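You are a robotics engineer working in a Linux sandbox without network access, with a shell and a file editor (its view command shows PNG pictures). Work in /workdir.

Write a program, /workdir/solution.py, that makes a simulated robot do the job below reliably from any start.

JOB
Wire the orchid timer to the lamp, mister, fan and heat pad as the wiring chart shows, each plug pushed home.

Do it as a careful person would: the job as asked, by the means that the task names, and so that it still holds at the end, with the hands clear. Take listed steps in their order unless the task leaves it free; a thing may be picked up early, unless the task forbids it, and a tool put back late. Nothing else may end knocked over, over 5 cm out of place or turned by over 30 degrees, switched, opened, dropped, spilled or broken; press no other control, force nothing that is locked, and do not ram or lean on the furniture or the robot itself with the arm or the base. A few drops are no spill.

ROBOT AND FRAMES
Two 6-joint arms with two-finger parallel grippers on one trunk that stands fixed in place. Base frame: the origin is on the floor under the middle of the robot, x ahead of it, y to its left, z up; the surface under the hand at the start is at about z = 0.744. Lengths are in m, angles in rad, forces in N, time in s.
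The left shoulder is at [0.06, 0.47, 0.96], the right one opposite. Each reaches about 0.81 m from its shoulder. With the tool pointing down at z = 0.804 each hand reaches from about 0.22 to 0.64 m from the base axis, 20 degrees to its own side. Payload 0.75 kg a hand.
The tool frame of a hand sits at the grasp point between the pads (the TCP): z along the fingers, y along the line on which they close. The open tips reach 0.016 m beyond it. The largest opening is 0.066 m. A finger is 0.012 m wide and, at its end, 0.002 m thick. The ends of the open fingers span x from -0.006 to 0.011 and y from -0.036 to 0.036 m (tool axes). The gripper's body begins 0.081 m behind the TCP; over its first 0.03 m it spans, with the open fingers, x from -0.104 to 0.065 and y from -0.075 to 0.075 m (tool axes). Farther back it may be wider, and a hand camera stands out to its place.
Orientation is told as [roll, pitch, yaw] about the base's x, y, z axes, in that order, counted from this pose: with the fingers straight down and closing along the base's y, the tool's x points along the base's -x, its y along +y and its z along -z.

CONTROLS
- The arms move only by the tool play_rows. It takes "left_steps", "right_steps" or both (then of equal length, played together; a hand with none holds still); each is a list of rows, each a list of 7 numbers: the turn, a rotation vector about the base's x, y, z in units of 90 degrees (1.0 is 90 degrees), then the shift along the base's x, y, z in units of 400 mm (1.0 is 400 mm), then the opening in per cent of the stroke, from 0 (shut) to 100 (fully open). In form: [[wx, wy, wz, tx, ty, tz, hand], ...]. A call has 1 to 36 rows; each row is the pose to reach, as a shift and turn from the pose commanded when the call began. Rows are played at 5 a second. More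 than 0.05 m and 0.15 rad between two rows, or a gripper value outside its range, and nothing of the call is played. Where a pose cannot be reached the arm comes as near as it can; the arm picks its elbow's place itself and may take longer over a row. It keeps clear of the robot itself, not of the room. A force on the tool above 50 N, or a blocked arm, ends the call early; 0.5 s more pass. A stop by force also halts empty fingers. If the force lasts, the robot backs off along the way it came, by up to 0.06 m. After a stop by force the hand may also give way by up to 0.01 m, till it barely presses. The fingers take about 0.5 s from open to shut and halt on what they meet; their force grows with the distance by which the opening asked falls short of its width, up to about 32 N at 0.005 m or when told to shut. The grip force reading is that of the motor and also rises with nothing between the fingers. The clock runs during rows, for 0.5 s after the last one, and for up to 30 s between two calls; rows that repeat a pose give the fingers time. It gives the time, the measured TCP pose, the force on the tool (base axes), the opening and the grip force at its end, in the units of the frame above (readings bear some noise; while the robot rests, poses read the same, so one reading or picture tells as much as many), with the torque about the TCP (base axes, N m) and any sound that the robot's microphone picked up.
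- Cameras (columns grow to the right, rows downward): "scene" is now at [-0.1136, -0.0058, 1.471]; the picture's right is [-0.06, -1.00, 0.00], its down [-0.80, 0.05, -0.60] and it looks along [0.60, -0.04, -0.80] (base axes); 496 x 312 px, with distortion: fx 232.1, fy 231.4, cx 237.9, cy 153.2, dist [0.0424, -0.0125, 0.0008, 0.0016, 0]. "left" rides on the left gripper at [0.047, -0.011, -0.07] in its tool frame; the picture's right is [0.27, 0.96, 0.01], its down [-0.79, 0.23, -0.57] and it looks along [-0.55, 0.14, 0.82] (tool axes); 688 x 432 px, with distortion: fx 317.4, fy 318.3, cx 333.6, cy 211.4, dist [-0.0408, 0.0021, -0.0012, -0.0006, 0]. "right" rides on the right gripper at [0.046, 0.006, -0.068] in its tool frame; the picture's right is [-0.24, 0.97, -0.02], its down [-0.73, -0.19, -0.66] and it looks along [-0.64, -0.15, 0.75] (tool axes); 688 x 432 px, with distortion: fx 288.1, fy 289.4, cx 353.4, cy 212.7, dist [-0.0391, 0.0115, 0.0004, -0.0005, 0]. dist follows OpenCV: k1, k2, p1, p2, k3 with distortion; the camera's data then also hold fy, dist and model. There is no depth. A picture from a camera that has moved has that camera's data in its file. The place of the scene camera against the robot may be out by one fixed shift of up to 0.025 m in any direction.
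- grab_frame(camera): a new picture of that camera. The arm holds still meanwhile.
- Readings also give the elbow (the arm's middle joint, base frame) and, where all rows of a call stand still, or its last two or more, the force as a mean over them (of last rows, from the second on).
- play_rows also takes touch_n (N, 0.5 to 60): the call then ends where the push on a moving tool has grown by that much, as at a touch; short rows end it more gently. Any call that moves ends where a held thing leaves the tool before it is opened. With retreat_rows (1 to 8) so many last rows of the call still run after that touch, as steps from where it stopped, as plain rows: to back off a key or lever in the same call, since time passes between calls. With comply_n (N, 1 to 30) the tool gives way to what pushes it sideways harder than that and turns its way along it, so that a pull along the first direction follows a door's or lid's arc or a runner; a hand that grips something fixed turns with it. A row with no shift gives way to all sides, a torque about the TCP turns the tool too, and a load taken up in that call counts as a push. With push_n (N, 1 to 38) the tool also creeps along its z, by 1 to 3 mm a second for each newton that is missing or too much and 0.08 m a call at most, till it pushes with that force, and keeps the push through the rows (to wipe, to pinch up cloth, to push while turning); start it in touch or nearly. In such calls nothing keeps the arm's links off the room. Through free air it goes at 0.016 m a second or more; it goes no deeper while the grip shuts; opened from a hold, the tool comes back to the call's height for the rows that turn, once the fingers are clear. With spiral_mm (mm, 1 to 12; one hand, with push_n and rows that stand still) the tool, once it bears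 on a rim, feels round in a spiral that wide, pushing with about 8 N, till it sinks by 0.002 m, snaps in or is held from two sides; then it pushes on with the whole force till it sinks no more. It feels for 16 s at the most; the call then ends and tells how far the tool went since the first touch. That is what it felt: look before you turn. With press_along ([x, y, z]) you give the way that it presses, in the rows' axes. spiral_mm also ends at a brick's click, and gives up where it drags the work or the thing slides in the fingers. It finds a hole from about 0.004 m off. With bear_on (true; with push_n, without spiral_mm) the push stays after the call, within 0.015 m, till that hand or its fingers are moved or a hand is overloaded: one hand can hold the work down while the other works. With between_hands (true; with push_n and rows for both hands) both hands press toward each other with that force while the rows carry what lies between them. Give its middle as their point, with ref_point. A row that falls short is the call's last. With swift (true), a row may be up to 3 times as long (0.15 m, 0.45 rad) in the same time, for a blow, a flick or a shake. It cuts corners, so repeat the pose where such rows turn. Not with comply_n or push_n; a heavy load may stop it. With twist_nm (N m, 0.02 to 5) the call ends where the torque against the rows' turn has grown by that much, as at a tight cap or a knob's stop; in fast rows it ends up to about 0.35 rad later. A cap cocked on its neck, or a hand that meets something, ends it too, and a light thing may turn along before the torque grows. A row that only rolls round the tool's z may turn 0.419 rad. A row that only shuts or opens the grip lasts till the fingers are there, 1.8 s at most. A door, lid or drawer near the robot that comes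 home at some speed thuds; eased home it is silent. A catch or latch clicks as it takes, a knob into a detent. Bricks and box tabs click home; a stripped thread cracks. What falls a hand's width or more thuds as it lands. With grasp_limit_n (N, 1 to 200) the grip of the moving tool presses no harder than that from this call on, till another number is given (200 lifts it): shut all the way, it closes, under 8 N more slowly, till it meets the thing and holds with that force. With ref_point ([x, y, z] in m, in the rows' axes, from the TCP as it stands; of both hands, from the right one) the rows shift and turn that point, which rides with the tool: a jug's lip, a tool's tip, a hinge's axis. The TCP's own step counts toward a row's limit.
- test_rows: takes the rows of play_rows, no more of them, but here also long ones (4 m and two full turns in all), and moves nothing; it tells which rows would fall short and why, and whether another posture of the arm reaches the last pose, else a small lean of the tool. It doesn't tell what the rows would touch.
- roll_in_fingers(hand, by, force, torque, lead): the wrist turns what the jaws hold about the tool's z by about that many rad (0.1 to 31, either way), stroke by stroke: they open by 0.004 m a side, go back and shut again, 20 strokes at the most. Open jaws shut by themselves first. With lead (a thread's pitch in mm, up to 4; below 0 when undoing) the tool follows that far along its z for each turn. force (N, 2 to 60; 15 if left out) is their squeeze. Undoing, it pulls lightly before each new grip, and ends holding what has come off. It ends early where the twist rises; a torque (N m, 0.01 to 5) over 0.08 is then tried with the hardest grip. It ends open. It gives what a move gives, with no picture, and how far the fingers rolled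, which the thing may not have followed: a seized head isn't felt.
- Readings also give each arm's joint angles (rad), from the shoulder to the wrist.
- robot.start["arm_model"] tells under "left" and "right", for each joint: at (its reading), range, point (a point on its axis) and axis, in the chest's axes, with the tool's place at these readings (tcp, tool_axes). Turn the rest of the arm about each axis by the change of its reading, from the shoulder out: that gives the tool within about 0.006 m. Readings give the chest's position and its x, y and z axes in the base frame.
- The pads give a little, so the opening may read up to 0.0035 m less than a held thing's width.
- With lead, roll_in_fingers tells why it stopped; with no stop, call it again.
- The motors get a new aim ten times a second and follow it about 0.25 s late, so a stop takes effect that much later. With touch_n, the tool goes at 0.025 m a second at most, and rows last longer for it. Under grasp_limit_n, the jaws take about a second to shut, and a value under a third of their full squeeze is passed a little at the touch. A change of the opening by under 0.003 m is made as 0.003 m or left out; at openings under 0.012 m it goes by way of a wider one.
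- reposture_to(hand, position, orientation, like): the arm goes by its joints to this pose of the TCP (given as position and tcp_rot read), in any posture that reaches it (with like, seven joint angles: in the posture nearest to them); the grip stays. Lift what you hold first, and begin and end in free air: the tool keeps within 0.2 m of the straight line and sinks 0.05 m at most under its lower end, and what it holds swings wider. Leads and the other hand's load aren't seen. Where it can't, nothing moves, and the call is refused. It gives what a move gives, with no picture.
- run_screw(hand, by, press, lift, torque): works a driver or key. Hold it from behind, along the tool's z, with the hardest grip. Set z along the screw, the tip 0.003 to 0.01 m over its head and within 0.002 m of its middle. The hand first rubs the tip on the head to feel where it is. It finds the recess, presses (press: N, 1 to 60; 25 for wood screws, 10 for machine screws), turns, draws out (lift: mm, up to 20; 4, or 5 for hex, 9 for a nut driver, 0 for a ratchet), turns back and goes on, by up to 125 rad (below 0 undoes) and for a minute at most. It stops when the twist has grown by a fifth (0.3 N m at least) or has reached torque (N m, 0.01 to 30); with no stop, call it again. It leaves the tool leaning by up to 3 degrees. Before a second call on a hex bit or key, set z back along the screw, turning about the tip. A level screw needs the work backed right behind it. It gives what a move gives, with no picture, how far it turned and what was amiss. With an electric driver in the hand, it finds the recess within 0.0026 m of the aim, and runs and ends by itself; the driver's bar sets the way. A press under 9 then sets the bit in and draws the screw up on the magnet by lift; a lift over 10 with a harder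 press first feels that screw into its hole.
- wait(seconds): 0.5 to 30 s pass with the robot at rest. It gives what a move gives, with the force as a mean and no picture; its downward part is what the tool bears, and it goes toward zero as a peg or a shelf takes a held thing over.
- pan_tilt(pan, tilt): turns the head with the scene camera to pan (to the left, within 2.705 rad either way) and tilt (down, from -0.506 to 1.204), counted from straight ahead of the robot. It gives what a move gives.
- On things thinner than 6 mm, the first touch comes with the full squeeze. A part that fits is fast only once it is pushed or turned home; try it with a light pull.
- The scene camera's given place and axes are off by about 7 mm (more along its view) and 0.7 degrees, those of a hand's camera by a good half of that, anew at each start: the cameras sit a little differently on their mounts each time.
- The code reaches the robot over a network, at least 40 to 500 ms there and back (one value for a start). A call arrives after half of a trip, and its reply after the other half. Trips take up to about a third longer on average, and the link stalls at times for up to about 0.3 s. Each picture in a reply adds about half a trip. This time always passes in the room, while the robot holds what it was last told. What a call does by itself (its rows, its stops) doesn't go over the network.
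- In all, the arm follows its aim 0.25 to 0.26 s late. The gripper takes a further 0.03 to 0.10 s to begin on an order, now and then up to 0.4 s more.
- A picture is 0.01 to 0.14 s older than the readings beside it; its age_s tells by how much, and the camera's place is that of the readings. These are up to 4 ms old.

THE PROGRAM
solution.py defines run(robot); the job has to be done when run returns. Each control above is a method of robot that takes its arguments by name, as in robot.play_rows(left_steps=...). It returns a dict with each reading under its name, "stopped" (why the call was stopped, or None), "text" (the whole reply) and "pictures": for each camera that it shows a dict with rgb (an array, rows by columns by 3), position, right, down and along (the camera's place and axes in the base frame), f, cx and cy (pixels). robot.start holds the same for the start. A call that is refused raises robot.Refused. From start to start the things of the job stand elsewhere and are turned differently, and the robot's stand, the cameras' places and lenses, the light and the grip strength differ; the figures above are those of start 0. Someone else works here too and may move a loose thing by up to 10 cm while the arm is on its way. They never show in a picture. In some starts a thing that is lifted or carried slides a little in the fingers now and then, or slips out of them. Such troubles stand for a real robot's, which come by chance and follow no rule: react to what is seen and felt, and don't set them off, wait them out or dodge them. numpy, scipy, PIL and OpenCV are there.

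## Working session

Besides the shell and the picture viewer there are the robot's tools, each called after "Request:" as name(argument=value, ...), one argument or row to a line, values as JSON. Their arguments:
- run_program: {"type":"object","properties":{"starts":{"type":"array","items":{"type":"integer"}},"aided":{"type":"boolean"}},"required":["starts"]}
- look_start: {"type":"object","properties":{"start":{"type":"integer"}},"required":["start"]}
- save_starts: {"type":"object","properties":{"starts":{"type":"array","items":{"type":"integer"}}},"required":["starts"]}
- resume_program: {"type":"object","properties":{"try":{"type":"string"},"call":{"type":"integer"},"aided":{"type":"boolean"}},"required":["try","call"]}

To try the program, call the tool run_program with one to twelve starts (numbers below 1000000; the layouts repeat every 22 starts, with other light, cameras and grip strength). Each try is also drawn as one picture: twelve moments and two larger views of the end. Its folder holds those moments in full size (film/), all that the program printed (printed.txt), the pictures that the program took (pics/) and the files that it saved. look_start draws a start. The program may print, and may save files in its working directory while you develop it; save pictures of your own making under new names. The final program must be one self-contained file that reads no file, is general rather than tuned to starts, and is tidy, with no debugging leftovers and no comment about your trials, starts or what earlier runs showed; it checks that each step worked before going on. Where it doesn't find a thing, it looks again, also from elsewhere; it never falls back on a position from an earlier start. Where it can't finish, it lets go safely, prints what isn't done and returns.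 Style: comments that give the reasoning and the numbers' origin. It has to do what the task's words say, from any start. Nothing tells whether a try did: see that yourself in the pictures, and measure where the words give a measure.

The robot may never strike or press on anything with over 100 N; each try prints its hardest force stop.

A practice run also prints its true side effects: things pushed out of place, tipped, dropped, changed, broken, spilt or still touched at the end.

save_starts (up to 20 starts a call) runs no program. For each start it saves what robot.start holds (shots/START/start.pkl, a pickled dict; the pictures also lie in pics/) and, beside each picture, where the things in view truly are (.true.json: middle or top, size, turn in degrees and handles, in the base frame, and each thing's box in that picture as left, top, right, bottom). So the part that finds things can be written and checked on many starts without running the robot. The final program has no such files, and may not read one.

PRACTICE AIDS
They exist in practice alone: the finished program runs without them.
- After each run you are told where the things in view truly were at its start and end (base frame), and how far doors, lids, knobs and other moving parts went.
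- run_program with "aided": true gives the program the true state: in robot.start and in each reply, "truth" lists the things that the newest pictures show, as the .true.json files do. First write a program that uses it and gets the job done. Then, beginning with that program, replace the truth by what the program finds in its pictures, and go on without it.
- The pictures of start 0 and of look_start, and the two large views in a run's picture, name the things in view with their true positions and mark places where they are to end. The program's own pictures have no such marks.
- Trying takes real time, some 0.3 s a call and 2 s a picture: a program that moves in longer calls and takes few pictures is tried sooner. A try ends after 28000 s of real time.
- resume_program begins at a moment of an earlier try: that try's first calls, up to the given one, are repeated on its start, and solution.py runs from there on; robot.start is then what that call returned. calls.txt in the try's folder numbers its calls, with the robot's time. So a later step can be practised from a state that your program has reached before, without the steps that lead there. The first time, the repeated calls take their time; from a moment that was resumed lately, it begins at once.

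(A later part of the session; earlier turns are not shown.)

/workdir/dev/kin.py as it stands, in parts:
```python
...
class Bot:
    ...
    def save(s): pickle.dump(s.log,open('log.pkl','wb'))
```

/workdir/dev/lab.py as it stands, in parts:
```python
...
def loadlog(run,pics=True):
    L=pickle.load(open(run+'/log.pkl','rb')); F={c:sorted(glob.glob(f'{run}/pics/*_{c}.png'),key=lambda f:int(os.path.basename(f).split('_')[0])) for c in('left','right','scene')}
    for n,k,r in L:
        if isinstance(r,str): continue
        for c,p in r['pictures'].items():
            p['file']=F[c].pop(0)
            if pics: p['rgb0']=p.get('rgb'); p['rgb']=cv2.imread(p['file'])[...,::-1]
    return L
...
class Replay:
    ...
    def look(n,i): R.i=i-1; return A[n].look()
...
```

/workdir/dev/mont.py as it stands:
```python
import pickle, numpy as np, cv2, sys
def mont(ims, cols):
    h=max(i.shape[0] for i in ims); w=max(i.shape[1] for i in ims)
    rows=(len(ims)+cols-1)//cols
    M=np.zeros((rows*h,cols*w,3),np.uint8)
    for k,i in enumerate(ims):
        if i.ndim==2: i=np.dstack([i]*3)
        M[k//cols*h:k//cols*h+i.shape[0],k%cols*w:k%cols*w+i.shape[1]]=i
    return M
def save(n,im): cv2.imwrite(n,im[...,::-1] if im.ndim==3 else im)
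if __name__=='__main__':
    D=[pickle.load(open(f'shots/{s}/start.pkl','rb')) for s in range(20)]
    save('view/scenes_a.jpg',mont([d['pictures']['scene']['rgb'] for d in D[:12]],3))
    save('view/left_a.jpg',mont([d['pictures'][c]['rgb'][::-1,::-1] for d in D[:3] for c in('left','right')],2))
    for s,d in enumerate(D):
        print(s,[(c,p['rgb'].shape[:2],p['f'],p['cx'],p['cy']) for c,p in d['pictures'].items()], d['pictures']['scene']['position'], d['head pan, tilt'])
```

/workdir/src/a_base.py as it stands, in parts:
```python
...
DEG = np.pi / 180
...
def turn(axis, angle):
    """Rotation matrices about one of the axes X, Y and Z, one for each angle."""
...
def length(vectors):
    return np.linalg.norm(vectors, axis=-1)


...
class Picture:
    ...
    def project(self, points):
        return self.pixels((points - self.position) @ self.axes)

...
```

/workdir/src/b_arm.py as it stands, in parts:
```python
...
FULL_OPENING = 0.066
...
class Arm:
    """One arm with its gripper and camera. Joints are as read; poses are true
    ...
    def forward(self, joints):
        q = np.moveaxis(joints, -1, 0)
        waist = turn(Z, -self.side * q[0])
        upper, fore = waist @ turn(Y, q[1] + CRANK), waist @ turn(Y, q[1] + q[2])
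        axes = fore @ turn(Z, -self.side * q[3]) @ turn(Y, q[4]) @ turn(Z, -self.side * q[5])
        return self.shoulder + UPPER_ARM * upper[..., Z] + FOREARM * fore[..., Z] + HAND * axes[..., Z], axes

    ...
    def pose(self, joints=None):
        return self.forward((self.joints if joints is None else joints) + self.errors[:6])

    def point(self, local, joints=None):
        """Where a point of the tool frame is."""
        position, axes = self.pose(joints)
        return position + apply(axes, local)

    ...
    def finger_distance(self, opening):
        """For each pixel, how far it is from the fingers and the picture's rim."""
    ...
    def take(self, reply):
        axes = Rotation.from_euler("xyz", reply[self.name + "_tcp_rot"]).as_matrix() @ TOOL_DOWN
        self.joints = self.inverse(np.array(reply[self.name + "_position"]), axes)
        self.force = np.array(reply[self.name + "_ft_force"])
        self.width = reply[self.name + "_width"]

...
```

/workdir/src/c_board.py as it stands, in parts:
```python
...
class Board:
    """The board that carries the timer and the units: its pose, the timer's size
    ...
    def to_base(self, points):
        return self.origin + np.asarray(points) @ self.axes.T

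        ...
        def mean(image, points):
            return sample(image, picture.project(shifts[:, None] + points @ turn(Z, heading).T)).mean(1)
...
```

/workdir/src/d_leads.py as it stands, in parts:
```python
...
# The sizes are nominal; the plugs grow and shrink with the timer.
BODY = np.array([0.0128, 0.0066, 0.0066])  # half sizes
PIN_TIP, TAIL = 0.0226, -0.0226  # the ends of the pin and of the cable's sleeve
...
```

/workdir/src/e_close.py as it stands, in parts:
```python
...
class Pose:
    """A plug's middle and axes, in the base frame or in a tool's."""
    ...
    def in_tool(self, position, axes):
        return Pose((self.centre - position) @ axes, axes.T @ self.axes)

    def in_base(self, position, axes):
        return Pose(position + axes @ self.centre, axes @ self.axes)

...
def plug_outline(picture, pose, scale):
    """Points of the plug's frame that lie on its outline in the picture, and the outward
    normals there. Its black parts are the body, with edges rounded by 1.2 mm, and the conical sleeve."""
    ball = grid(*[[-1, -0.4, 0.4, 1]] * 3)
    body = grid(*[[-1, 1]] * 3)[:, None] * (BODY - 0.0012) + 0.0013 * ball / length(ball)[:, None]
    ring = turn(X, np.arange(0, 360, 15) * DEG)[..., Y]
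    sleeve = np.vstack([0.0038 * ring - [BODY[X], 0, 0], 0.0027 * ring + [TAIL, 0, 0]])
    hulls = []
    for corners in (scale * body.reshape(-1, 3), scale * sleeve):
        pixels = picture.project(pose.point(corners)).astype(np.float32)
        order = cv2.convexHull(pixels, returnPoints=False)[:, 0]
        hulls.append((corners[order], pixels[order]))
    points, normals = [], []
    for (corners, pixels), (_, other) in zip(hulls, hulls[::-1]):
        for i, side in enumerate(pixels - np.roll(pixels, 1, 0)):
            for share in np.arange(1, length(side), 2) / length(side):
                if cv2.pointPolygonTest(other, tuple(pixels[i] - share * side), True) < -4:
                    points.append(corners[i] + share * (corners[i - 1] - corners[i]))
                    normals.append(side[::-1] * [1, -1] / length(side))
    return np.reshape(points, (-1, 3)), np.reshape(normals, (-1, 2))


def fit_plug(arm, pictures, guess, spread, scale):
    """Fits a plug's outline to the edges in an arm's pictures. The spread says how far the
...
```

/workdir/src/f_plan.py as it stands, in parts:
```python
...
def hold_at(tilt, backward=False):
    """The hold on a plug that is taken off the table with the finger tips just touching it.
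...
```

Request:
run_program(
  starts=[0,5,10,13],
  aided=true,
)

```text
start 0: the program ran to its end; ended at 992 s after 597 calls; force stops 0; side effects: none; picture: runs/011_start0/film.png
truly, at the start (base frame, m): black lead middle [0.334, 0.166, 0.747]; barrel plug middle [0.449, 0.222, 0.751], turned 131.0 degrees; barrel plug middle [0.431, 0.158, 0.751], turned 132.0 degrees; black lead middle [0.359, 0.048, 0.747]; barrel plug middle [0.478, 0.04, 0.751], turned 39.0 degrees; barrel plug middle [0.415, -0.078, 0.751], turned 21.0 degrees; black lead middle [0.345, -0.236, 0.747]; barrel plug middle [0.467, -0.181, 0.751], turned 100.0 degrees; barrel plug middle [0.449, -0.316, 0.751], turned 62.0 degrees; black lead middle [0.259, -0.412, 0.747]; barrel plug middle [0.283, -0.286, 0.751], turned 139.0 degrees; barrel plug middle [0.407, -0.399, 0.751], turned 101.0 degrees; perch middle [0.488, 0.286, 0.763], turned -70.0 degrees; perch middle [0.469, 0.337, 0.763], turned -70.0 degrees; perch block middle [0.473, 0.368, 0.754], turned -70.0 degrees; perch middle [0.45, 0.388, 0.763], turned -70.0 degrees
truly, at the end (base frame, m): black lead middle [0.334, 0.166, 0.747]; barrel plug middle [0.449, 0.222, 0.751], turned 131.0 degrees; barrel plug middle [0.431, 0.158, 0.751], turned 132.0 degrees; black lead middle [0.359, 0.048, 0.747]; barrel plug middle [0.478, 0.04, 0.751], turned 39.0 degrees; barrel plug middle [0.415, -0.078, 0.751], turned 21.0 degrees; black lead middle [0.288, -0.239, 0.749]; barrel plug middle [0.405, -0.179, 0.751], turned 90.0 degrees; barrel plug middle [0.369, -0.37, 0.751], turned 30.0 degrees; black lead middle [0.268, -0.404, 0.747]; barrel plug middle [0.299, -0.267, 0.751], turned 148.0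 degrees; barrel plug middle [0.407, -0.4, 0.751], turned 101.0 degrees; perch middle [0.432, 0.44, 0.763], turned -70.0 degrees; perch middle [0.45, 0.388, 0.763], turned -70.0 degrees; perch middle [0.469, 0.337, 0.763], turned -70.0 degrees; perch block middle [0.473, 0.368, 0.754], turned -70.0 degrees
43 Seat r 6 62; a plug did not go home
84 Seat r 5 62; a plug did not go home
125 Seat r 6 63; a plug did not go home
165 Seat r 5 63; a plug did not go home
206 Seat r 5 64; a plug did not go home
246 Seat r 5 69; a plug did not go home
286 Seat r 5 70; a plug did not go home
326 Seat r 5 70; a plug did not go home
366 Seat r 5 70; a plug did not go home
409 Seat r 5 70; a plug did not go home
449 Seat r 5 70; a plug did not go home
489 Seat r 5 69; a plug did not go home
529 Seat r 5 69; a plug did not go home
569 Seat r 5 70; a plug did not go home
[] 8

start 5: the program ran to its end; ended at 920 s after 577 calls; force stops 0; side effects: none; picture: runs/011_start5/film.png
truly, at the start (base frame, m): black lead middle [0.365, 0.346, 0.75]; barrel plug middle [0.463, 0.441, 0.754], turned 123.0 degrees; barrel plug middle [0.489, 0.285, 0.754], turned 78.0 degrees; black lead middle [0.372, 0.19, 0.75]; barrel plug middle [0.502, 0.166, 0.754], turned 69.0 degrees; barrel plug middle [0.458, 0.146, 0.754], turned 100.0 degrees; black lead middle [0.365, -0.048, 0.75]; barrel plug middle [0.465, 0.024, 0.754], turned 107.0 degrees; barrel plug middle [0.488, -0.052, 0.754], turned 107.0 degrees; black lead middle [0.322, -0.148, 0.751]; barrel plug middle [0.396, -0.029, 0.754], turned 136.0 degrees; barrel plug middle [0.454, -0.185, 0.754], turned 85.0 degrees; perch middle [0.315, 0.485, 0.768], turned -105.0 degrees; perch middle [0.33, 0.542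, 0.768], turned -105.0 degrees; perch block middle [0.352, 0.567, 0.758], turned -105.0 degrees; perch middle [0.345, 0.599, 0.768], turned -105.0 degrees
truly, at the end (base frame, m): black lead middle [0.331, 0.253, 0.752]; barrel plug middle [0.412, 0.407, 0.754], turned 153.0 degrees; barrel plug middle [0.432, 0.135, 0.754], turned 70.0 degrees; black lead middle [0.328, 0.195, 0.75]; barrel plug middle [0.456, 0.185, 0.754], turned 75.0 degrees; barrel plug middle [0.428, 0.173, 0.754], turned 102.0 degrees; black lead middle [0.373, -0.107, 0.751]; barrel plug middle [0.466, 0.024, 0.754], turned 128.0 degrees; barrel plug middle [0.484, -0.215, 0.754], turned 68.0 degrees; black lead middle [0.337, -0.124, 0.751]; barrel plug middle [0.403, -0.034, 0.754], turned 122.0 degrees; barrel plug middle [0.454, -0.071, 0.754], turned 114.0 degrees; perch middle [0.315, 0.485, 0.768], turned -105.0 degrees; perch middle [0.33, 0.542, 0.768], turned -105.0 degrees; perch block middle [0.352, 0.567, 0.758], turned -105.0 degrees; perch middle [0.345, 0.599, 0.768], turned -105.0 degrees
41 Seat l 2 56; a plug did not go home
79 Seat l 0 63; a plug did not go home
118 Seat r 7 68; a plug did not go home
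156 Seat r 6 1; a plug did not go home
196 Seat l 2 61; a plug did not go home
234 Seat l 0 64; a plug did not go home
273 Seat l 0 64; a plug did not go home
312 Seat l 0 64; a plug did not go home
351 Seat l 0 65; a plug did not go home
390 Seat l 0 66; a plug did not go home
429 Seat l 0 67; a plug did not go home
467 Seat l 0 66; a plug did not go home
509 Seat l 0 67; a plug did not go home
549 Seat l 3 66; a plug did not go home
[] 8

start 10: the program ran to its end; ended at 958 s after 575 calls; force stops 0; side effects: none; picture: runs/011_start10/film.png
truly, at the start (base frame, m): black lead middle [0.333, 0.33, 0.743]; barrel plug middle [0.465, 0.325, 0.747], turned 70.0 degrees; barrel plug middle [0.391, 0.215, 0.747], turned 28.0 degrees; black lead middle [0.312, 0.073, 0.743]; barrel plug middle [0.374, 0.153, 0.747], turned 91.0 degrees; barrel plug middle [0.463, 0.056, 0.747], turned 98.0 degrees; black lead middle [0.302, -0.114, 0.743]; barrel plug middle [0.387, -0.043, 0.747], turned 94.0 degrees; barrel plug middle [0.417, -0.079, 0.747], turned 127.0 degrees; black lead middle [0.305, -0.236, 0.744]; barrel plug middle [0.398, -0.249, 0.747], turned 37.0 degrees; barrel plug middle [0.38, -0.363, 0.747], turned 40.0 degrees; perch middle [0.369, 0.485, 0.761], turned -141.0 degrees
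truly, at the end (base frame, m): black lead middle [0.333, 0.33, 0.743]; barrel plug middle [0.465, 0.325, 0.747], turned 70.0 degrees; barrel plug middle [0.391, 0.215, 0.747], turned 28.0 degrees; black lead middle [0.298, 0.091, 0.743]; barrel plug middle [0.398, 0.182, 0.747], turned 109.0 degrees; barrel plug middle [0.422, 0.029, 0.747], turned 83.0 degrees; black lead middle [0.282, -0.127, 0.744]; barrel plug middle [0.401, -0.039, 0.747], turned 104.0 degrees; barrel plug middle [0.385, -0.21, 0.748], turned 79.0 degrees; black lead middle [0.304, -0.237, 0.743]; barrel plug middle [0.394, -0.256, 0.747], turned 38.0 degrees; barrel plug middle [0.38, -0.363, 0.747], turned 41.0 degrees; perch middle [0.369, 0.485, 0.761], turned -141.0 degrees; perch middle [0.414, 0.521, 0.761], turned -141.0 degrees; perch block middle [0.445, 0.528, 0.752], turned -141.0 degrees; perch middle [0.458, 0.558, 0.761], turned -141.0 degrees
41 Seat l 2 62; a plug did not go home
78 Seat r 5 9; a plug did not go home
115 Seat r 6 61; a plug did not go home
154 Seat l 2 68; a plug did not go home
191 Seat l 2 68; a plug did not go home
230 Seat l 2 69; a plug did not go home
269 Seat l 2 69; a plug did not go home
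309 Seat r 6 70; a plug did not go home
347 Seat r 6 70; a plug did not go home
387 Seat r 6 69; a plug did not go home
426 Seat l 2 69; a plug did not go home
465 Seat l 2 69; a plug did not go home
503 Seat l 2 68; a plug did not go home
545 Seat l 2 69; a plug did not go home
[] 8

start 13: the program ran to its end; ended at 1029 s after 607 calls; force stops 0; side effects: none; picture: runs/011_start13/film.png
truly, at the start (base frame, m): black lead middle [0.362, 0.17, 0.752]; barrel plug middle [0.41, 0.301, 0.754], turned 152.0 degrees; barrel plug middle [0.441, 0.226, 0.754], turned 163.0 degrees; black lead middle [0.367, 0.156, 0.75]; barrel plug middle [0.456, 0.096, 0.754], turned 39.0 degrees; barrel plug middle [0.452, 0.065, 0.754], turned 50.0 degrees; black lead middle [0.361, -0.091, 0.75]; barrel plug middle [0.481, -0.094, 0.754], turned 71.0 degrees; barrel plug middle [0.453, -0.179, 0.754], turned 64.0 degrees; black lead middle [0.277, -0.169, 0.75]; barrel plug middle [0.397, -0.226, 0.754], turned 23.0 degrees; barrel plug middle [0.292, -0.293, 0.754], turned 41.0 degrees; perch middle [0.352, 0.467, 0.767], turned -125.0 degrees
truly, at the end (base frame, m): black lead middle [0.302, 0.228, 0.75]; barrel plug middle [0.403, 0.299, 0.754], turned 114.0 degrees; barrel plug middle [0.413, 0.248, 0.754], turned 125.0 degrees; black lead middle [0.324, 0.113, 0.75]; barrel plug middle [0.448, 0.179, 0.754], turned 109.0 degrees; barrel plug middle [0.427, 0.051, 0.754], turned 86.0 degrees; black lead middle [0.321, -0.086, 0.75]; barrel plug middle [0.435, -0.063, 0.754], turned 78.0 degrees; barrel plug middle [0.419, -0.19, 0.754], turned 54.0 degrees; black lead middle [0.271, -0.171, 0.75]; barrel plug middle [0.394, -0.225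, 0.754], turned 30.0 degrees; barrel plug middle [0.292, -0.294, 0.754], turned 40.0 degrees; perch middle [0.352, 0.467, 0.767], turned -125.0 degrees; perch middle [0.385, 0.513, 0.767], turned -125.0 degrees; perch block middle [0.413, 0.528, 0.758], turned -125.0 degrees; perch middle [0.418, 0.56, 0.767], turned -125.0 degrees
43 Seat r 5 35; a plug did not go home
87 Seat r 6 18; a plug did not go home
131 Seat l 1 31; a plug did not go home
171 Seat r 5 11; a plug did not go home
210 Seat r 6 3; a plug did not go home
251 Seat r 5 5; a plug did not go home
292 Seat l 1 28; a plug did not go home
331 Seat l 2 31; a plug did not go home
373 Seat l 1 64; a plug did not go home
413 Seat l 2 12; a plug did not go home
454 Seat l 1 63; a plug did not go home
494 Seat l 2 15; a plug did not go home
535 Seat l 1 63; a plug did not go home
575 Seat l 2 14; a plug did not go home
[] 8
```

```bash
cd /workdir && cat >> dev/lab.py <<'E'
def notes(run): return pickle.load(open(run+'/notes.pkl','rb'))[0]
def extra(r): return [l for l in r['text'].split('\n') if not l.startswith(('left','right','chest','time','head','stops so'))]
def pushlog(run,a,b):
    L=pickle.load(open(run+'/log.pkl','rb'))
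    for i,k,d in notes(run):
        if a<=i<=b and k in('push','ease'): print(i,k,d.get('force'),(d['tip']*1e3).round(1),d['felt'].round(),(d['lag']*1e3).round() if 'lag' in d else '',extra(L[i][2]))
E
python3 - <<'E'
exec(open('dev/lab.py').read())
pushlog('runs/011_start0',43,84); pushlog('runs/011_start10',41,78)
E
```

```text
63 ease None [  -3.1 -185.7   -1. ] [-7. -4.  1.]  []
64 ease None [  -3.4 -186.    -1. ] [-6. -4.  0.]  []
65 ease None [  -3.9 -185.7   -1.4] [-2. -1.  0.]  []
66 ease None [  -3.9 -185.3   -1.4] [-2. -0. -1.]  []
59 ease None [-2.6 56.5  0.7] [-10.   8.   2.]  []
60 ease None [-1.6 55.2  1.8] [ 4. -4.  1.]  []
61 ease None [-2.5 56.   0.3] [ 4. -3. -0.]  []
62 ease None [-2.8 56.3  0.1] [ 8. -6. -2.]  []
```

```bash
cd /workdir && cat >> dev/lab.py <<'E'
class Run:
    """a finished dev run: arms, board, pictures by call"""
    def __init__(s,run):
        if '/' not in run: run=glob.glob('runs/*'+run.replace('s','_start'))[0]
        s.run=run; s.R=Replay.__new__(Replay); s.L=s.R.L=loadlog(run,False); s.R.upto=len(s.L); s.R.start=s.L[0][2]; s.load(0)
        s.N,s.M=pickle.load(open(run+'/notes.pkl','rb')); s.A={n:Arm(s.R,n) for n in('left','right')}; s.arms=list(s.A.values())
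        for c in s.of('cal')[-1:]:
            s.b=Board(*c['board']); s.wiring=c['wiring']
            for a,v in zip(s.arms,c['arms']): a.errors,a.camera_shift,a.glare,a.black=v; a.free_view=a.finger_distance(FULL_OPENING)
    def of(s,*kind): return [dict(d,i=i,kind=k) for i,k,d in s.N if k in kind]
    def load(s,i):
        for p in s.L[i][2]['pictures'].values(): p['rgb']=cv2.imread(p['file'])[...,::-1]
    def pic(s,i):
        s.load(i); a=s.A[s.L[i][1]['camera']]; s.R.i=i-1
        a.take([r for n,k,r in s.L[:i] if not isinstance(r,str) and a.name+'_width' in r][-1]); p=a.look(); p.arm=a; return p
    def truth(s,i,near):
        T=[t for t in s.L[i][2].get('truth',[]) if t['name']=='barrel plug']
        return min(T,key=lambda t:length(t['centre']-near)) if T else None
def crop(p,c,w=60,h=60,k=3,marks=(),gain=1.,text=''):
    c=np.round(c).astype(int); im=cv2.resize(cv2.getRectSubPix(p.rgb,(2*w+1,2*h+1),(float(c[0]),float(c[1]))),None,fx=k,fy=k,interpolation=cv2.INTER_CUBIC); im=(255*(im/255.)**(1/gain)).astype(np.uint8)
    for P,col in marks:
        for u in np.reshape(P,(-1,2)): cv2.circle(im,tuple(int(round(x)) for x in (u-c+[w+.5,h+.5])*k-.5),0 if k<2.5 else 1,col,-1)
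    im=np.ascontiguousarray(im[::-1,::-1]); cv2.putText(im,str(text),(3,14),0,.45,(0,255,255)); return im
E
cat > dev/a1.py <<'E'
exec(open('dev/lab.py').read())
ims=[]
for run in sys.argv[1:]:
    r=Run(run); F=r.of('fit'); b=r.b
    A=np.array([[d['arm']=='left',len(d['calls']),(d['centre'][2]-b.origin[2])*1e3,d['axes'][2,0]/DEG,d['axes'][2,1]/DEG,d['share']] for d in F])
    print(run,'scale %.3f'%b.scale,[round(a.glare,2) for a in r.arms])
    for l in(0,1):
        for n in(1,2,3):
            B=A[(A[:,0]==l)&(A[:,1]==n)][:,2:]
            if len(B): print(' ','rl'[l],n,len(B),B.mean(0).round(2),B.std(0).round(2))
    H=r.of('hold'); print('  width',np.unique([d['width'] for d in H]))
    for d in [d for d in F if len(d['calls'])==3][:2]:
        P=[r.pic(i) for i in d['calls']]; a=P[0].arm; pose,sh=fit_plug(a,P,Pose(d['centre'],d['axes']),np.array([.002]*3+[.03,.03,.1]),b.scale)
        for p,pts,nr,ed in fit_plug.last[0]: ims.append(crop(p,p.project(pose.point([-.003,0,0])),50,75,2.5,[(p.project(pose.point(pts)),(0,255,0))],1.5))
save('view/a.png',mont(ims[:18],6))
E
python3 dev/a1.py 011s0 011s5 011s10 011s13
```

```text
011s0 scale 1.010 [np.float64(0.42), np.float64(0.21)]
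  r 1 14 [-28.35   0.78   0.31   0.93] [0.32 0.22 0.36 0.05]
  r 2 14 [-28.87   1.23  -0.67   0.94] [0.2  0.3  0.25 0.02]
  r 3 14 [-28.84   1.27  -0.75   0.94] [0.19 0.32 0.23 0.01]
  width [0.0122]
011s5 scale 1.049 [np.float64(0.36), np.float64(0.4)]
  r 1 2 [-28.09   0.8   -0.25   0.81] [0.22 0.16 0.2  0.06]
  r 2 2 [-28.36   0.57  -1.88   0.86] [0.5  0.48 0.42 0.01]
  r 3 2 [-28.18   0.07  -2.31   0.84] [0.3  0.33 0.99 0.04]
  l 1 12 [-27.62   0.2   -0.06   0.93] [0.59 0.33 0.77 0.02]
  l 2 12 [-29.24   1.31   0.49   0.85] [0.27 0.37 0.86 0.03]
  l 3 12 [-29.49   1.84   1.6    0.83] [0.25 0.53 0.8  0.03]
  width [0.0129 0.0133]
011s10 scale 0.999 [np.float64(0.48), np.float64(-0.11)]
  r 1 5 [-29.55   0.47   1.06   0.88] [0.14 0.32 0.76 0.04]
  r 2 5 [-28.97  -0.22  -0.37   0.88] [0.13 0.47 0.29 0.04]
  r 3 5 [-29.03  -0.09  -0.63   0.88] [0.16 0.65 0.07 0.03]
  l 1 9 [-27.91   1.27   0.26   0.92] [0.13 0.09 0.12 0.  ]
  l 2 9 [-28.98   2.19   0.28   0.94] [0.47 0.52 0.32 0.  ]
  l 3 9 [-29.04   2.4    0.32   0.93] [0.35 0.62 0.38 0.01]
  width [0.0121]
011s13 scale 1.002 [np.float64(0.62), np.float64(0.07)]
  r 1 5 [-28.63   0.68   0.06   0.87] [0.38 0.34 0.5  0.04]
  r 2 5 [-28.4    0.06  -1.71   0.86] [0.45 0.46 0.3  0.04]
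  r 3 5 [-28.29  -0.18  -2.25   0.84] [0.53 0.56 0.51 0.04]
  l 1 9 [-27.05   1.48  -0.23   0.91] [0.13 0.1  0.12 0.01]
  l 2 9 [-28.42   2.59  -0.56   0.93] [0.41 0.54 0.28 0.  ]
  l 3 9 [-28.51   2.6   -0.67   0.93] [0.34 0.53 0.32 0.  ]
  width [0.0122 0.0126]
```

View /workdir/view/a.png

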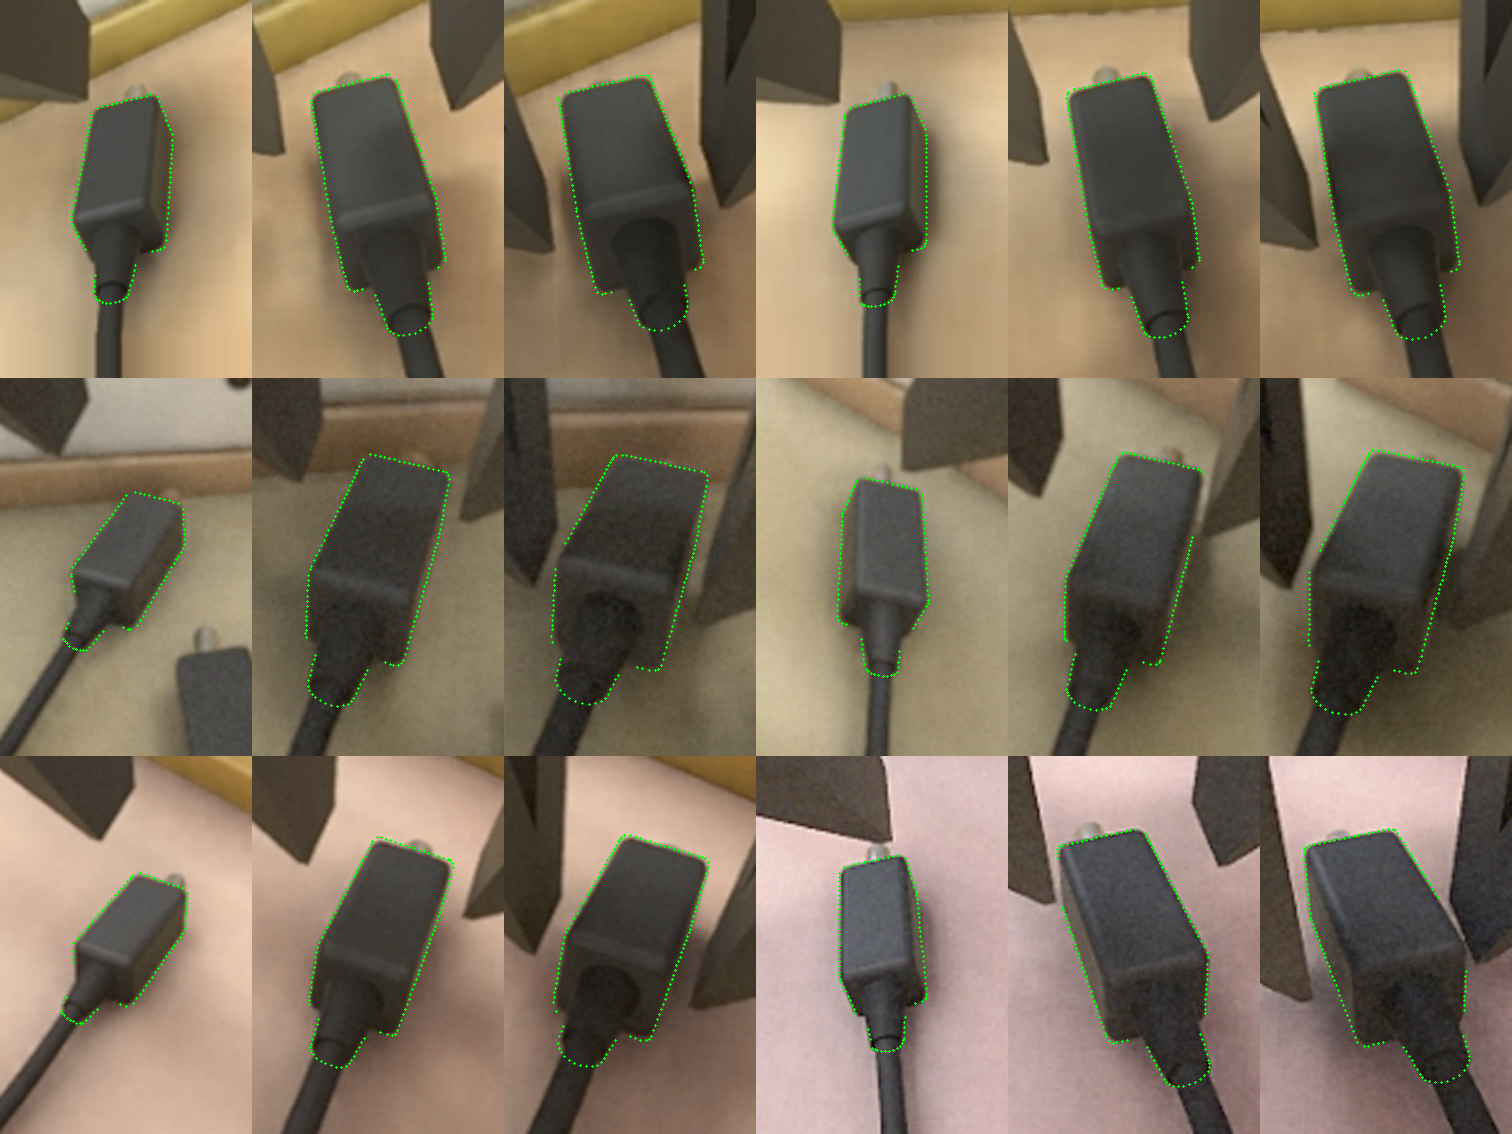

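```bash
cd /workdir && cat > dev/a2.py <<'E'
exec(open('dev/lab.py').read())
# shape fit: pitch=roll=0, per-plug x,y,z,yaw; per run/arm: L,W,H,r1,r2,tail,glare
for run in sys.argv[1:]:
  r=Run(run); b=r.b
  for an in('left','right'):
    D=[]
    for d in [d for d in r.of('fit') if len(d['calls'])==3 and d['arm']==an][:6]:
        P=[r.pic(i) for i in d['calls']]; a=P[0].arm; pose,sh=fit_plug(a,P,Pose(d['centre'],d['axes']),np.array([.002]*3+[.03,.03,.1]),b.scale)
        D.append((pose.centre,np.arctan2(pose.axes[1,0],pose.axes[0,0]),fit_plug.last[0],fit_plug.last[1]))
    if not D: continue
    def res(x):
        out=[x[:7]*.3]
        for j,(c,h,M,w) in enumerate(D):
            v=x[7+4*j:11+4*j]; pose=Pose(c+v[:3]/1e3,turn(Z,h+v[3]/100)); e=[]
            for p,pts,nr,ed in M:
                q=pts.copy(); sl=length(q[:,1:])<.0042; sl&=q[:,0]<-BODY[0]*b.scale+1e-5; t=(-q[:,0]/b.scale-BODY[0])/(-TAIL-BODY[0])
                q[~sl]+=q[~sl]/(BODY*b.scale)*x[:3]/1e3
                q[sl,1:]*=(1+((1-t[sl])*x[3]+t[sl]*x[4])/1e3/length(q[sl,1:]))[:,None]; q[sl,0]-=((1-t[sl])*x[0]+t[sl]*x[5])/1e3
                e.append(((p.project(pose.point(q))-ed)*nr).sum(1)-a.glare-x[6])
            m=np.concatenate(e); out.append(w*m/(1+(m/.7)**2)**.4)
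        return np.concatenate(out)
    f=optimize.least_squares(res,np.zeros(7+4*len(D)),method='lm'); print(run,an,len(D),'dL,dW,dH,r1,r2,tail,glare',f.x[:7].round(2),'z',np.mean([c[2]-b.origin[2]+f.x[9+4*j]/1e3 for j,(c,*_) in enumerate(D)]).round(4),'rms',f.fun.std().round(2))
E
python3 dev/a2.py 011s0 011s5 011s10 011s13
cat > dev/a3.py <<'E'
exec(open('dev/lab.py').read())
ims=[]
for run in sys.argv[1:]:
    r=Run(run); b=r.b; N=r.of('hold','front'); n=0
    for h,f1,f2 in zip(N,N[1:],N[2:]):
        if [h['kind'],f1['kind'],f2['kind']]!=['hold','front','front']: continue
        n+=1
        if n>2: break
        for d in(h,f1,f2):
            p=r.pic(d['call']); a=p.arm; pose=Pose(h['centre'],h['axes']).in_base(*a.pose(p.joints)); pts,_=plug_outline(p,pose,b.scale)
            ring=b.to_base(b.ports[f1['port']]+.00325*turn(X,np.arange(12)*np.pi/6)[...,Y])
            ims.append(crop(p,p.project(pose.point([.006,0,0])),50,85,2.5,[(p.project(pose.point(pts))[::2],(0,255,0)),(p.project(ring),(255,0,0))],1.5,'%.0f/%.0f'%(f1['tilt']/DEG,f1['lean']/DEG)))
save('view/a.png',mont(ims[:18],6))
E
python3 dev/a3.py 011s0 011s5 011s10
```

```text
011s0 right 6 dL,dW,dH,r1,r2,tail,glare [ 0.11 -0.04 -0.13  0.35 -0.14  0.73 -0.22] z -0.0289 rms 0.29
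011s5 left 6 dL,dW,dH,r1,r2,tail,glare [ 0.13 -0.2  -0.1   0.29 -0.18  0.59 -0.38] z -0.0294 rms 0.32
011s5 right 2 dL,dW,dH,r1,r2,tail,glare [-0.11 -0.62 -0.53 -0.07 -0.51  0.04 -1.29] z -0.0278 rms 0.4
011s10 left 6 dL,dW,dH,r1,r2,tail,glare [ 0.31 -0.16 -0.23  0.46 -0.25  1.09 -0.5 ] z -0.0291 rms 0.32
011s10 right 5 dL,dW,dH,r1,r2,tail,glare [ 0.2  -0.09 -0.26  0.26 -0.12  0.55  0.03] z -0.0288 rms 0.32
011s13 left 6 dL,dW,dH,r1,r2,tail,glare [ 0.28 -0.13 -0.22  0.64 -0.33  1.41 -0.59] z -0.0285 rms 0.28
011s13 right 5 dL,dW,dH,r1,r2,tail,glare [-0.03 -0.43 -0.47  0.04 -0.35  0.19 -0.94] z -0.0279 rms 0.39
```

View /workdir/view/a.png

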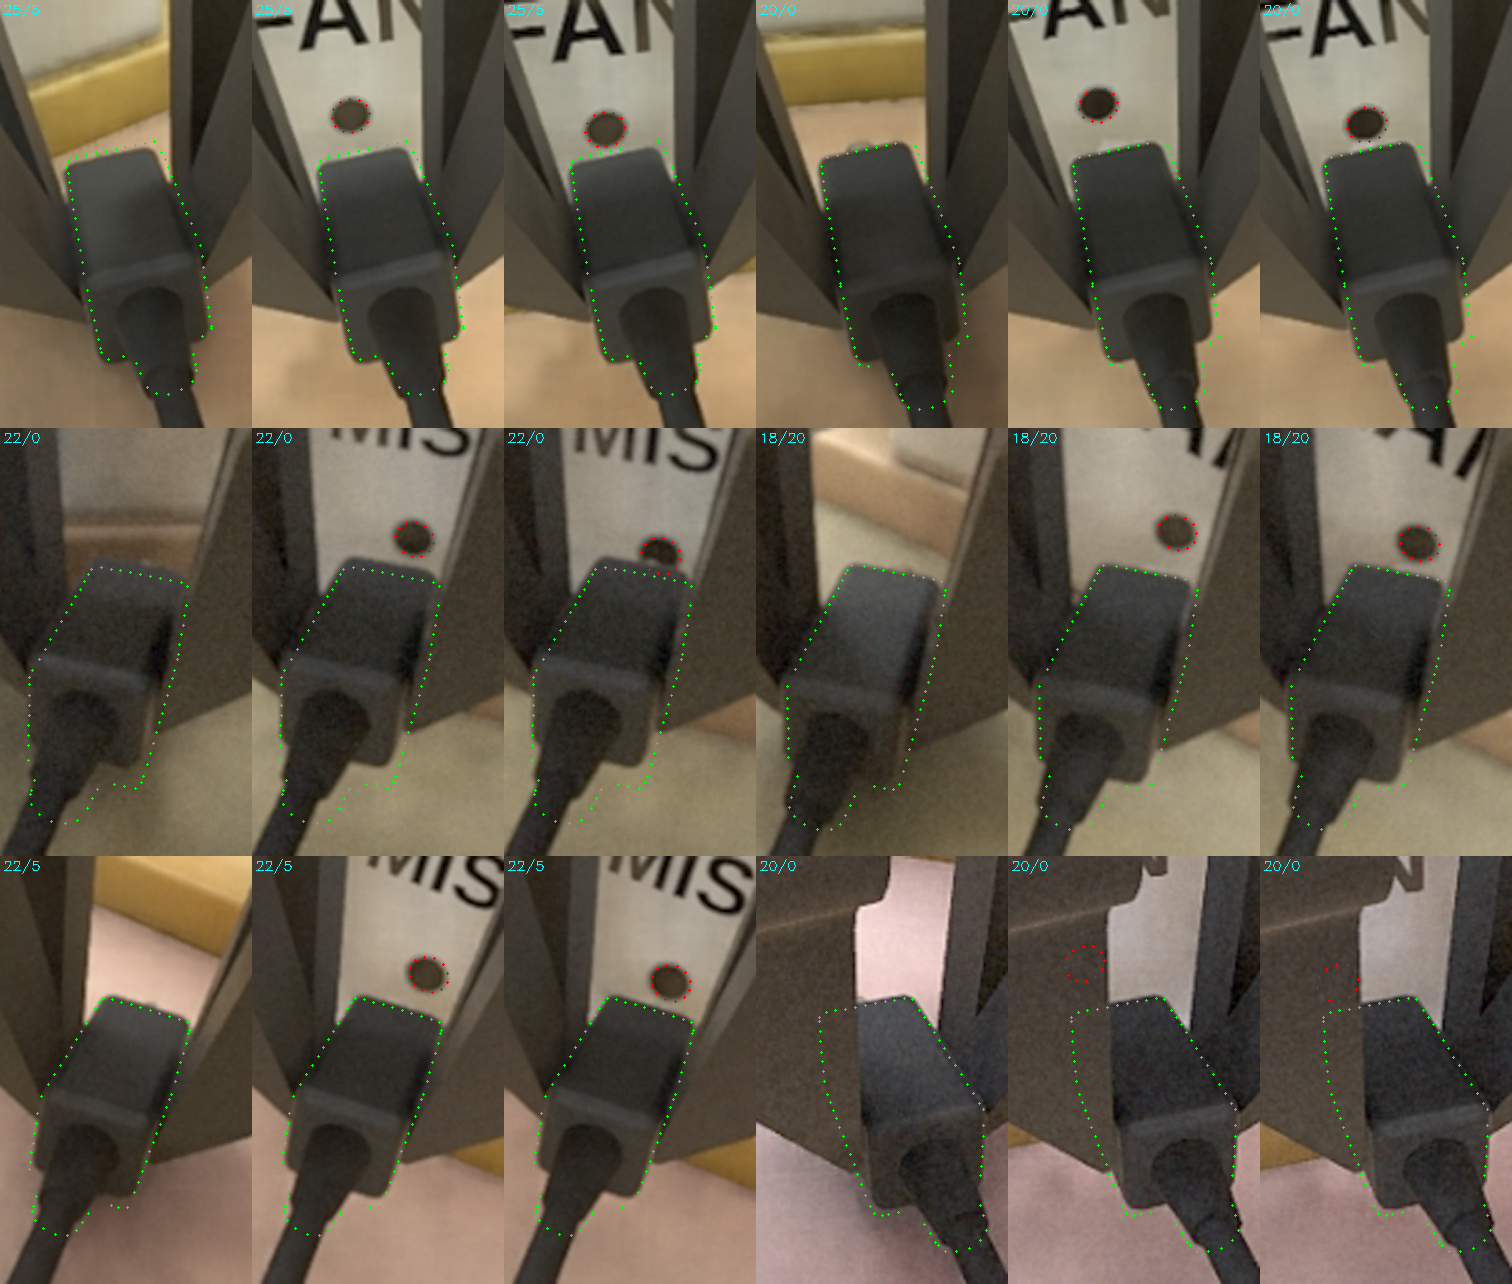

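```bash
cd /workdir && python3 - <<'E'
s=open('src/e_close.py').read()
s=s.replace("0.0038 * ring","0.0041 * ring")
s=s.replace('''    return np.reshape(points, (-1, 3)), np.reshape(normals, (-1, 2))
''','''    points, normals = np.reshape(points, (-1, 3)), np.reshape(normals, (-1, 2))
    clear_of_cable = points[:, X] > scale * TAIL + 0.001
    return points[clear_of_cable], normals[clear_of_cable]
''')
open('src/e_close.py','w').write(s)
s=open('dev/a2.py').read().replace("out=[x[:7]*.3]","out=[x[:7]*[.3,300,300,.3,.3,300,.3]]")
open('dev/a2.py','w').write(s)
E
python3 dev/a2.py 011s0 011s5 011s10 011s13
cat > dev/a4.py <<'E'
exec(open('dev/lab.py').read())
for run in sys.argv[1:]:
    r=Run(run); b=r.b; N=r.of('fit','hold','front'); n=0
    for f,h,f1,f2 in zip(N,N[1:],N[2:],N[3:]):
        if [h['kind'],f1['kind'],f2['kind']]!=['hold','front','front']: continue
        n+=1
        if n>5: break
        a=r.A[h['arm']]; P=[r.pic(i) for i in f['calls']]; hd=np.arctan2(f['axes'][1,0],f['axes'][0,0])
        pose,sh=fit_plug(a,P,Pose(f['centre'],turn(Z,hd)),np.array([.002]*3+[.005,.005,.1]),b.scale); t=''; H=hold_at(f1['tilt'])
        for i in(f['i']-1,f['i']+1,f['i']+2):
            a.take(r.L[i][2]); hold=pose.in_tool(*a.pose()); t+=str(((hold.centre-H.centre)@H.axes*1e3).round(1))
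        al=hold.axes[:,0]*[1,0,1]; al/=length(al); hold=Pose(hold.centre*[1,0,1],np.array([al,[0,1,0],np.cross(al,[0,1,0])]).T); t+=' |'
        for d in(f1,f2):
            p=r.pic(d['call']); g=hold.in_base(*a.pose(p.joints)); q,sh=fit_plug(a,[p],g,np.array([.001,.0002,.001,.005,.03,.005]),b.scale)
            t+=' %s %s %.2f'%(((q.centre-g.centre)@g.axes*1e3).round(1),(Rotation.from_matrix(g.axes.T@q.axes).as_rotvec()/DEG).round(1),sh)
        print(run,a.name[0],t)
E
python3 dev/a4.py 011s0 011s5 011s10 011s13
```

```text
011s0 right 6 dL,dW,dH,r1,r2,tail,glare [ 0.06  0.   -0.    0.05  0.02  0.   -0.1 ] z -0.029 rms 0.29
011s5 left 6 dL,dW,dH,r1,r2,tail,glare [ 0.27 -0.    0.    0.11  0.11  0.    0.13] z -0.0295 rms 0.34
011s5 right 2 dL,dW,dH,r1,r2,tail,glare [ 0.33 -0.   -0.    0.3   0.05 -0.    0.52] z -0.028 rms 0.44
011s10 left 6 dL,dW,dH,r1,r2,tail,glare [ 0.36 -0.   -0.    0.34  0.07 -0.   -0.04] z -0.0292 rms 0.31
011s10 right 5 dL,dW,dH,r1,r2,tail,glare [ 0.19  0.   -0.   -0.03  0.08 -0.    0.39] z -0.0288 rms 0.33
011s13 left 6 dL,dW,dH,r1,r2,tail,glare [ 0.29 -0.   -0.    0.34  0.06 -0.   -0.21] z -0.0286 rms 0.27
011s13 right 5 dL,dW,dH,r1,r2,tail,glare [ 0.16 -0.   -0.    0.    0.11 -0.    0.45] z -0.0281 rms 0.41
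011s0 r [ 0.6  0.9 -0.9][-0.7 -0.8  0.8][ 0.3 -1.5  0.9] | [-0.6  0.4 -0.2] [-0.  -0.5 -0.1] 0.96 [-0.6  0.4 -0.2] [-0.  -0.5 -0.1] 0.96
011s0 r [ 0.2  1.2 -1.8][0.2 1.5 1.1][-0.2  0.9  1.1] | [ 0.7  0.4 -0.2] [-0.  -0.  -0.1] 0.96 [ 0.7  0.4 -0.2] [-0.  -0.1 -0.1] 0.96
011s0 r [ 0.5 -0.1 -2.3][ 0.6 -0.   0.6][-0.5 -0.3  1. ] | [0.7 0.5 0. ] [ 0.  -0.  -0.1] 0.98 [ 0.8  0.5 -0. ] [ 0.   0.1 -0.1] 0.83
011s0 r [-0.9 -0.9 -2.1][ 0.8 -0.3  0.7][0.2 1.2 0.5] | [0.5 0.4 0. ] [-0.  -0.6 -0.1] 0.98 [ 0.5  0.4 -0. ] [-0.  -0.6 -0.1] 0.98
011s0 r [ 1.7  0.2 -2.5][-0.1  1.4  1.1][-0.1  1.1  1.2] | [ 0.1  0.4 -0.4] [-0.  -0.2 -0.1] 0.96 [ 0.1  0.4 -0.5] [-0.  -0.2 -0.1] 0.96
011s5 l [ 1.2 -0.6 -2.1][ 0.9 -0.5 -0.1][-1.5 -4.2 -0.1] | [0.6 0.3 1.8] [ 0.1  1.3 -0.2] 0.89 [0.7 0.3 1.8] [ 0.1  1.4 -0.2] 0.76
011s5 l [ 0.8 -0.7 -2.4][ 0.5 -0.4  0.5][0.2 0.2 0.5] | [-0.6  0.4  0.9] [ 0.1  0.8 -0.1] 0.96 [-0.6  0.4  0.9] [ 0.1  0.7 -0.1] 0.98
011s5 r [-0.6 -0.3 -1.7][-0.5 -0.8  1. ][0.1 0.5 1.8] | [-0.2 -0.3 -0.2] [-0.1  1.2  0.1] 0.94 [-0.3 -0.3 -0.2] [-0.1  1.3  0.1] 0.80
011s5 r [-0.4 -1.3 -2.2][ 0.5 -0.3  1.2][ 0.  -0.1  1. ] | [ 0.  -0.2  0.3] [-0.1  0.9  0.2] 0.81 [ 0.1 -0.2  0.3] [-0.1  1.   0.2] 0.70
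011s5 l [ 0.7 -0.4 -1.4][0.1 0.6 0.1][-0.9  1.4  0.1] | [-0.   0.4  1.1] [ 0.1  0.7 -0.1] 0.92 [-0.1  0.4  1.1] [ 0.1  0.8 -0.1] 0.75
011s10 l [ 0.9 -1.3 -1.6][-1.   0.7  0.3][-1.6  1.1  0.1] | [ 0.4 -0.1  0.7] [ 0.  -0.4  0. ] 0.98 [ 0.4 -0.1  0.7] [ 0.  -0.4  0. ] 0.98
011s10 r [ 0.1  0.5 -2.4][-0.4 -0.1 -0.4][-0.3 -0.8 -0.5] | [ 0.1 -0.1  0.6] [-0.1  0.4  0.2] 0.87 [ 0.1 -0.1  0.5] [-0.1  0.4  0.2] 0.87
011s10 r [ 0.5 -0.1 -1.4][ 0.6  0.7 -0.1][0.3 0.4 0. ] | [ 0.2 -0.1  0.3] [-0.1  0.5  0.1] 0.87 [ 0.2 -0.1  0.3] [-0.1  0.5  0.1] 0.87
011s10 l [-0.5  0.6 -1.7][-0.5  1.1 -0.4][-1.2 -0.5 -0.1] | [ 0.1 -0.1  0.7] [-0.  -0.7  0.1] 0.98 [ 0.1 -0.1  0.7] [-0.  -0.5  0.1] 0.92
011s10 l [ 0.3  1.2 -2. ][-0.1  1.3  0.2][-0.8  1.4 -0. ] | [ 0.2 -0.1  0.8] [ 0.  -0.5 -0.1] 0.98 [ 0.2 -0.1  0.7] [ 0.  -0.5 -0.1] 0.88
011s13 r [-0.3 -1.3 -3.6][ 1.3 -2.1  0.2][0.8 1.6 0.1] | [0.7 0.1 0.2] [-0.   0.2  0.2] 0.96 [0.7 0.1 0.1] [-0.   0.2  0.1] 0.90
011s13 r [-0.   1.1 -1.1][0.6 0.3 0.4][0.6 0.9 0.5] | [ 0.6  0.1 -0.1] [-0.   0.1  0.1] 0.98 [ 0.7  0.1 -0.2] [-0.   0.1  0.1] 0.85
011s13 l [ 0.3 -1.2 -2.3][-0.5  0.1  1.2][-1.4  0.1  1.1] | [0.1 0.1 0.5] [ 0.   0.8 -0.1] 0.97 [0.1 0.1 0.5] [ 0.   0.8 -0.1] 0.79
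011s13 r [ 0.2  1.  -2. ][-0.3 -0.1 -0.3][-1.3 -2.1 -0.5] | [0.8 0.  0.7] [-0.  -0.3  0.1] 0.98 [0.8 0.  0.6] [-0.1 -0.2  0.1] 0.90
011s13 r [ 0.5 -0.9 -1.2][1.1 0.7 0.9][1.1 0.5 0.9] | [ 0.8  0.1 -0.5] [-0.   0.1  0.1] 0.98 [ 0.8  0.1 -0.5] [-0.1  0.2  0.1] 0.80
```

```bash
cd /workdir && sed -i 's/^BODY = np.array(\[0.0128/BODY = np.array([0.013/' src/d_leads.py && sed -i 's/0.0041 \* ring/0.0042 * ring/; s/0.0027 \* ring/0.00275 * ring/' src/e_close.py && cat > dev/a5.py <<'E'
exec(open('dev/lab.py').read())
for run in sys.argv[1:]:
    r=Run(run)
    for a in r.arms:
        M=[m for m in r.M if m[0]==a.name]; D=np.array([length(a.forward(m[1])[0]-a.forward(m[2])[0]) for m in M]); E=np.array([m[5]-m[2] for m in M])*1e3; C=np.array([a.forward(m[5])[0]-a.forward(m[2])[0] for m in M])*1e3
        for lo,hi in((0,.004),(.004,.03),(.03,1)):
            k=(D>lo)&(D<hi)
            if k.sum()>8: print(run,a.name[0],hi,k.sum(),E[k].mean(0).round(1),E[k].std(0).round(1),C[k].std(0).round(1))
        G=[]
        for i,(n,k,x) in enumerate(r.L):
            if a.name+'_steps' in k and abs(np.array(k[a.name+'_steps'])[:,:6]).max()<1e-9: a.take([y for _,_,y in r.L[:i] if 'left_width' in y][-1]); q=a.joints; a.take(x); G.append(a.joints-q)
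        if G: print('   still',len(G),(np.std(G,0)*1e3).round(1))
E
python3 dev/a5.py 011s0 011s5 011s10 011s13
```

```text
011s0 l 1 50 [ 1.5  1.4 -0.5 -0.6 -0.4  1.7] [2.4 2.6 3.6 2.2 2.7 3.2] [0.5 0.5 0.4]
011s0 r 0.004 23 [-0.1  0.1  0.3 -2.9 -1.   2.9] [1.  1.1 2.2 6.5 3.6 6.1] [0.5 0.9 0.5]
011s0 r 0.03 71 [-0.2 -0.3 -0.5  0.7  0.3 -2.4] [1.6 1.4 2.5 4.7 3.5 6.7] [0.6 0.6 0.6]
011s0 r 1 172 [-0.7 -0.1  0.4 -1.4 -0.1 -0.2] [2.  2.1 2.6 4.1 3.2 5.2] [0.6 0.5 0.6]
   still 28 [1.6 0.9 1.3 6.3 2.9 7.8]
011s5 l 0.004 24 [-0.  -0.7 -0.2  2.5  1.1 -1.2] [1.3 2.7 2.6 6.5 3.8 6.5] [0.7 0.7 0.9]
011s5 l 0.03 64 [-0.2 -0.  -0.3  2.1 -0.  -1.1] [2.1 2.1 3.5 7.9 4.5 9. ] [0.8 0.7 0.6]
011s5 l 1 145 [-0.1  0.7 -1.1  1.9 -0.3 -1.2] [2.5 2.8 3.4 5.  4.  6.3] [0.9 0.9 0.7]
   still 24 [4.7 0.7 1.3 4.7 3.1 7.8]
011s5 r 0.03 9 [ 0.2 -0.4  1.8  1.4 -1.2 -0.5] [1.3 2.1 2.5 4.3 3.4 5.6] [0.5 0.8 0.8]
011s5 r 1 62 [ 0.3  1.1 -0.8 -2.   0.9  0.5] [2.3 2.7 4.3 4.  3.3 4.6] [0.9 0.7 0.6]
   still 4 [0.9 1.  2.3 2.3 5.7 4.3]
011s10 l 0.004 22 [ 0.  -0.7  0.1 -0.8 -1.1  0.4] [0.9 2.8 4.6 3.  3.9 3.8] [0.6 0.6 0.9]
011s10 l 0.03 46 [ 1.1  0.  -0.1  0.4  0.4 -0.1] [1.6 2.3 5.3 3.5 4.9 3.8] [0.8 0.9 0.8]
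011s10 l 1 123 [ 0.1  0.7 -0.9 -1.3  0.2  0. ] [2.  3.3 6.2 3.9 4.9 4.9] [1.  0.9 0.9]
   still 18 [1.2 1.4 2.9 1.8 4.3 2.5]
011s10 r 0.004 11 [ 1.2 -1.3  1.1 -3.7 -0.2  4.4] [0.8 1.7 2.9 4.8 3.9 5.7] [0.5 0.7 0.7]
011s10 r 0.03 40 [ 0.6  0.4  0.8 -1.  -0.1  3. ] [1.9 2.1 3.  4.  2.8 4.8] [0.5 0.8 0.6]
011s10 r 1 66 [ 0.2 -0.2  0.  -2.   0.3  0.3] [2.7 2.7 2.8 4.8 3.1 6.1] [0.7 0.9 0.7]
   still 10 [1.7 1.2 2.  4.1 3.9 4.1]
011s13 l 0.004 20 [-0.1  0.8 -1.7  1.   1.2 -1.7] [1.6 3.  4.2 4.  4.  5.3] [0.6 0.7 0.6]
011s13 l 0.03 44 [ 0.4  0.4 -0.  -0.2 -0.1  0.1] [1.8 2.  3.8 4.2 3.9 4. ] [0.7 0.8 0.5]
011s13 l 1 139 [ 0.4  0.1  0.2 -0.8 -0.1  0.5] [2.3 2.7 4.1 4.3 4.  5. ] [0.9 0.9 0.7]
   still 18 [2.2 0.9 2.3 5.4 5.5 6.2]
011s13 r 0.004 18 [ 0.2  0.3  0.3 -0.2 -0.2 -0.9] [1.  1.9 3.9 3.4 3.6 3.5] [0.8 0.7 1. ]
011s13 r 0.03 25 [ 0.   0.2 -3.3  2.7  0.9 -3.1] [1.9 2.4 4.1 3.5 5.3 5.1] [0.7 1.1 0.9]
011s13 r 1 80 [ 0.6 -0.7  0.2 -2.4 -2.4  0.8] [2.4 3.4 5.1 5.2 4.3 4.6] [0.9 1.1 0.9]
   still 10 [2.4 1.2 1.9 7.1 5.3 8.2]
```

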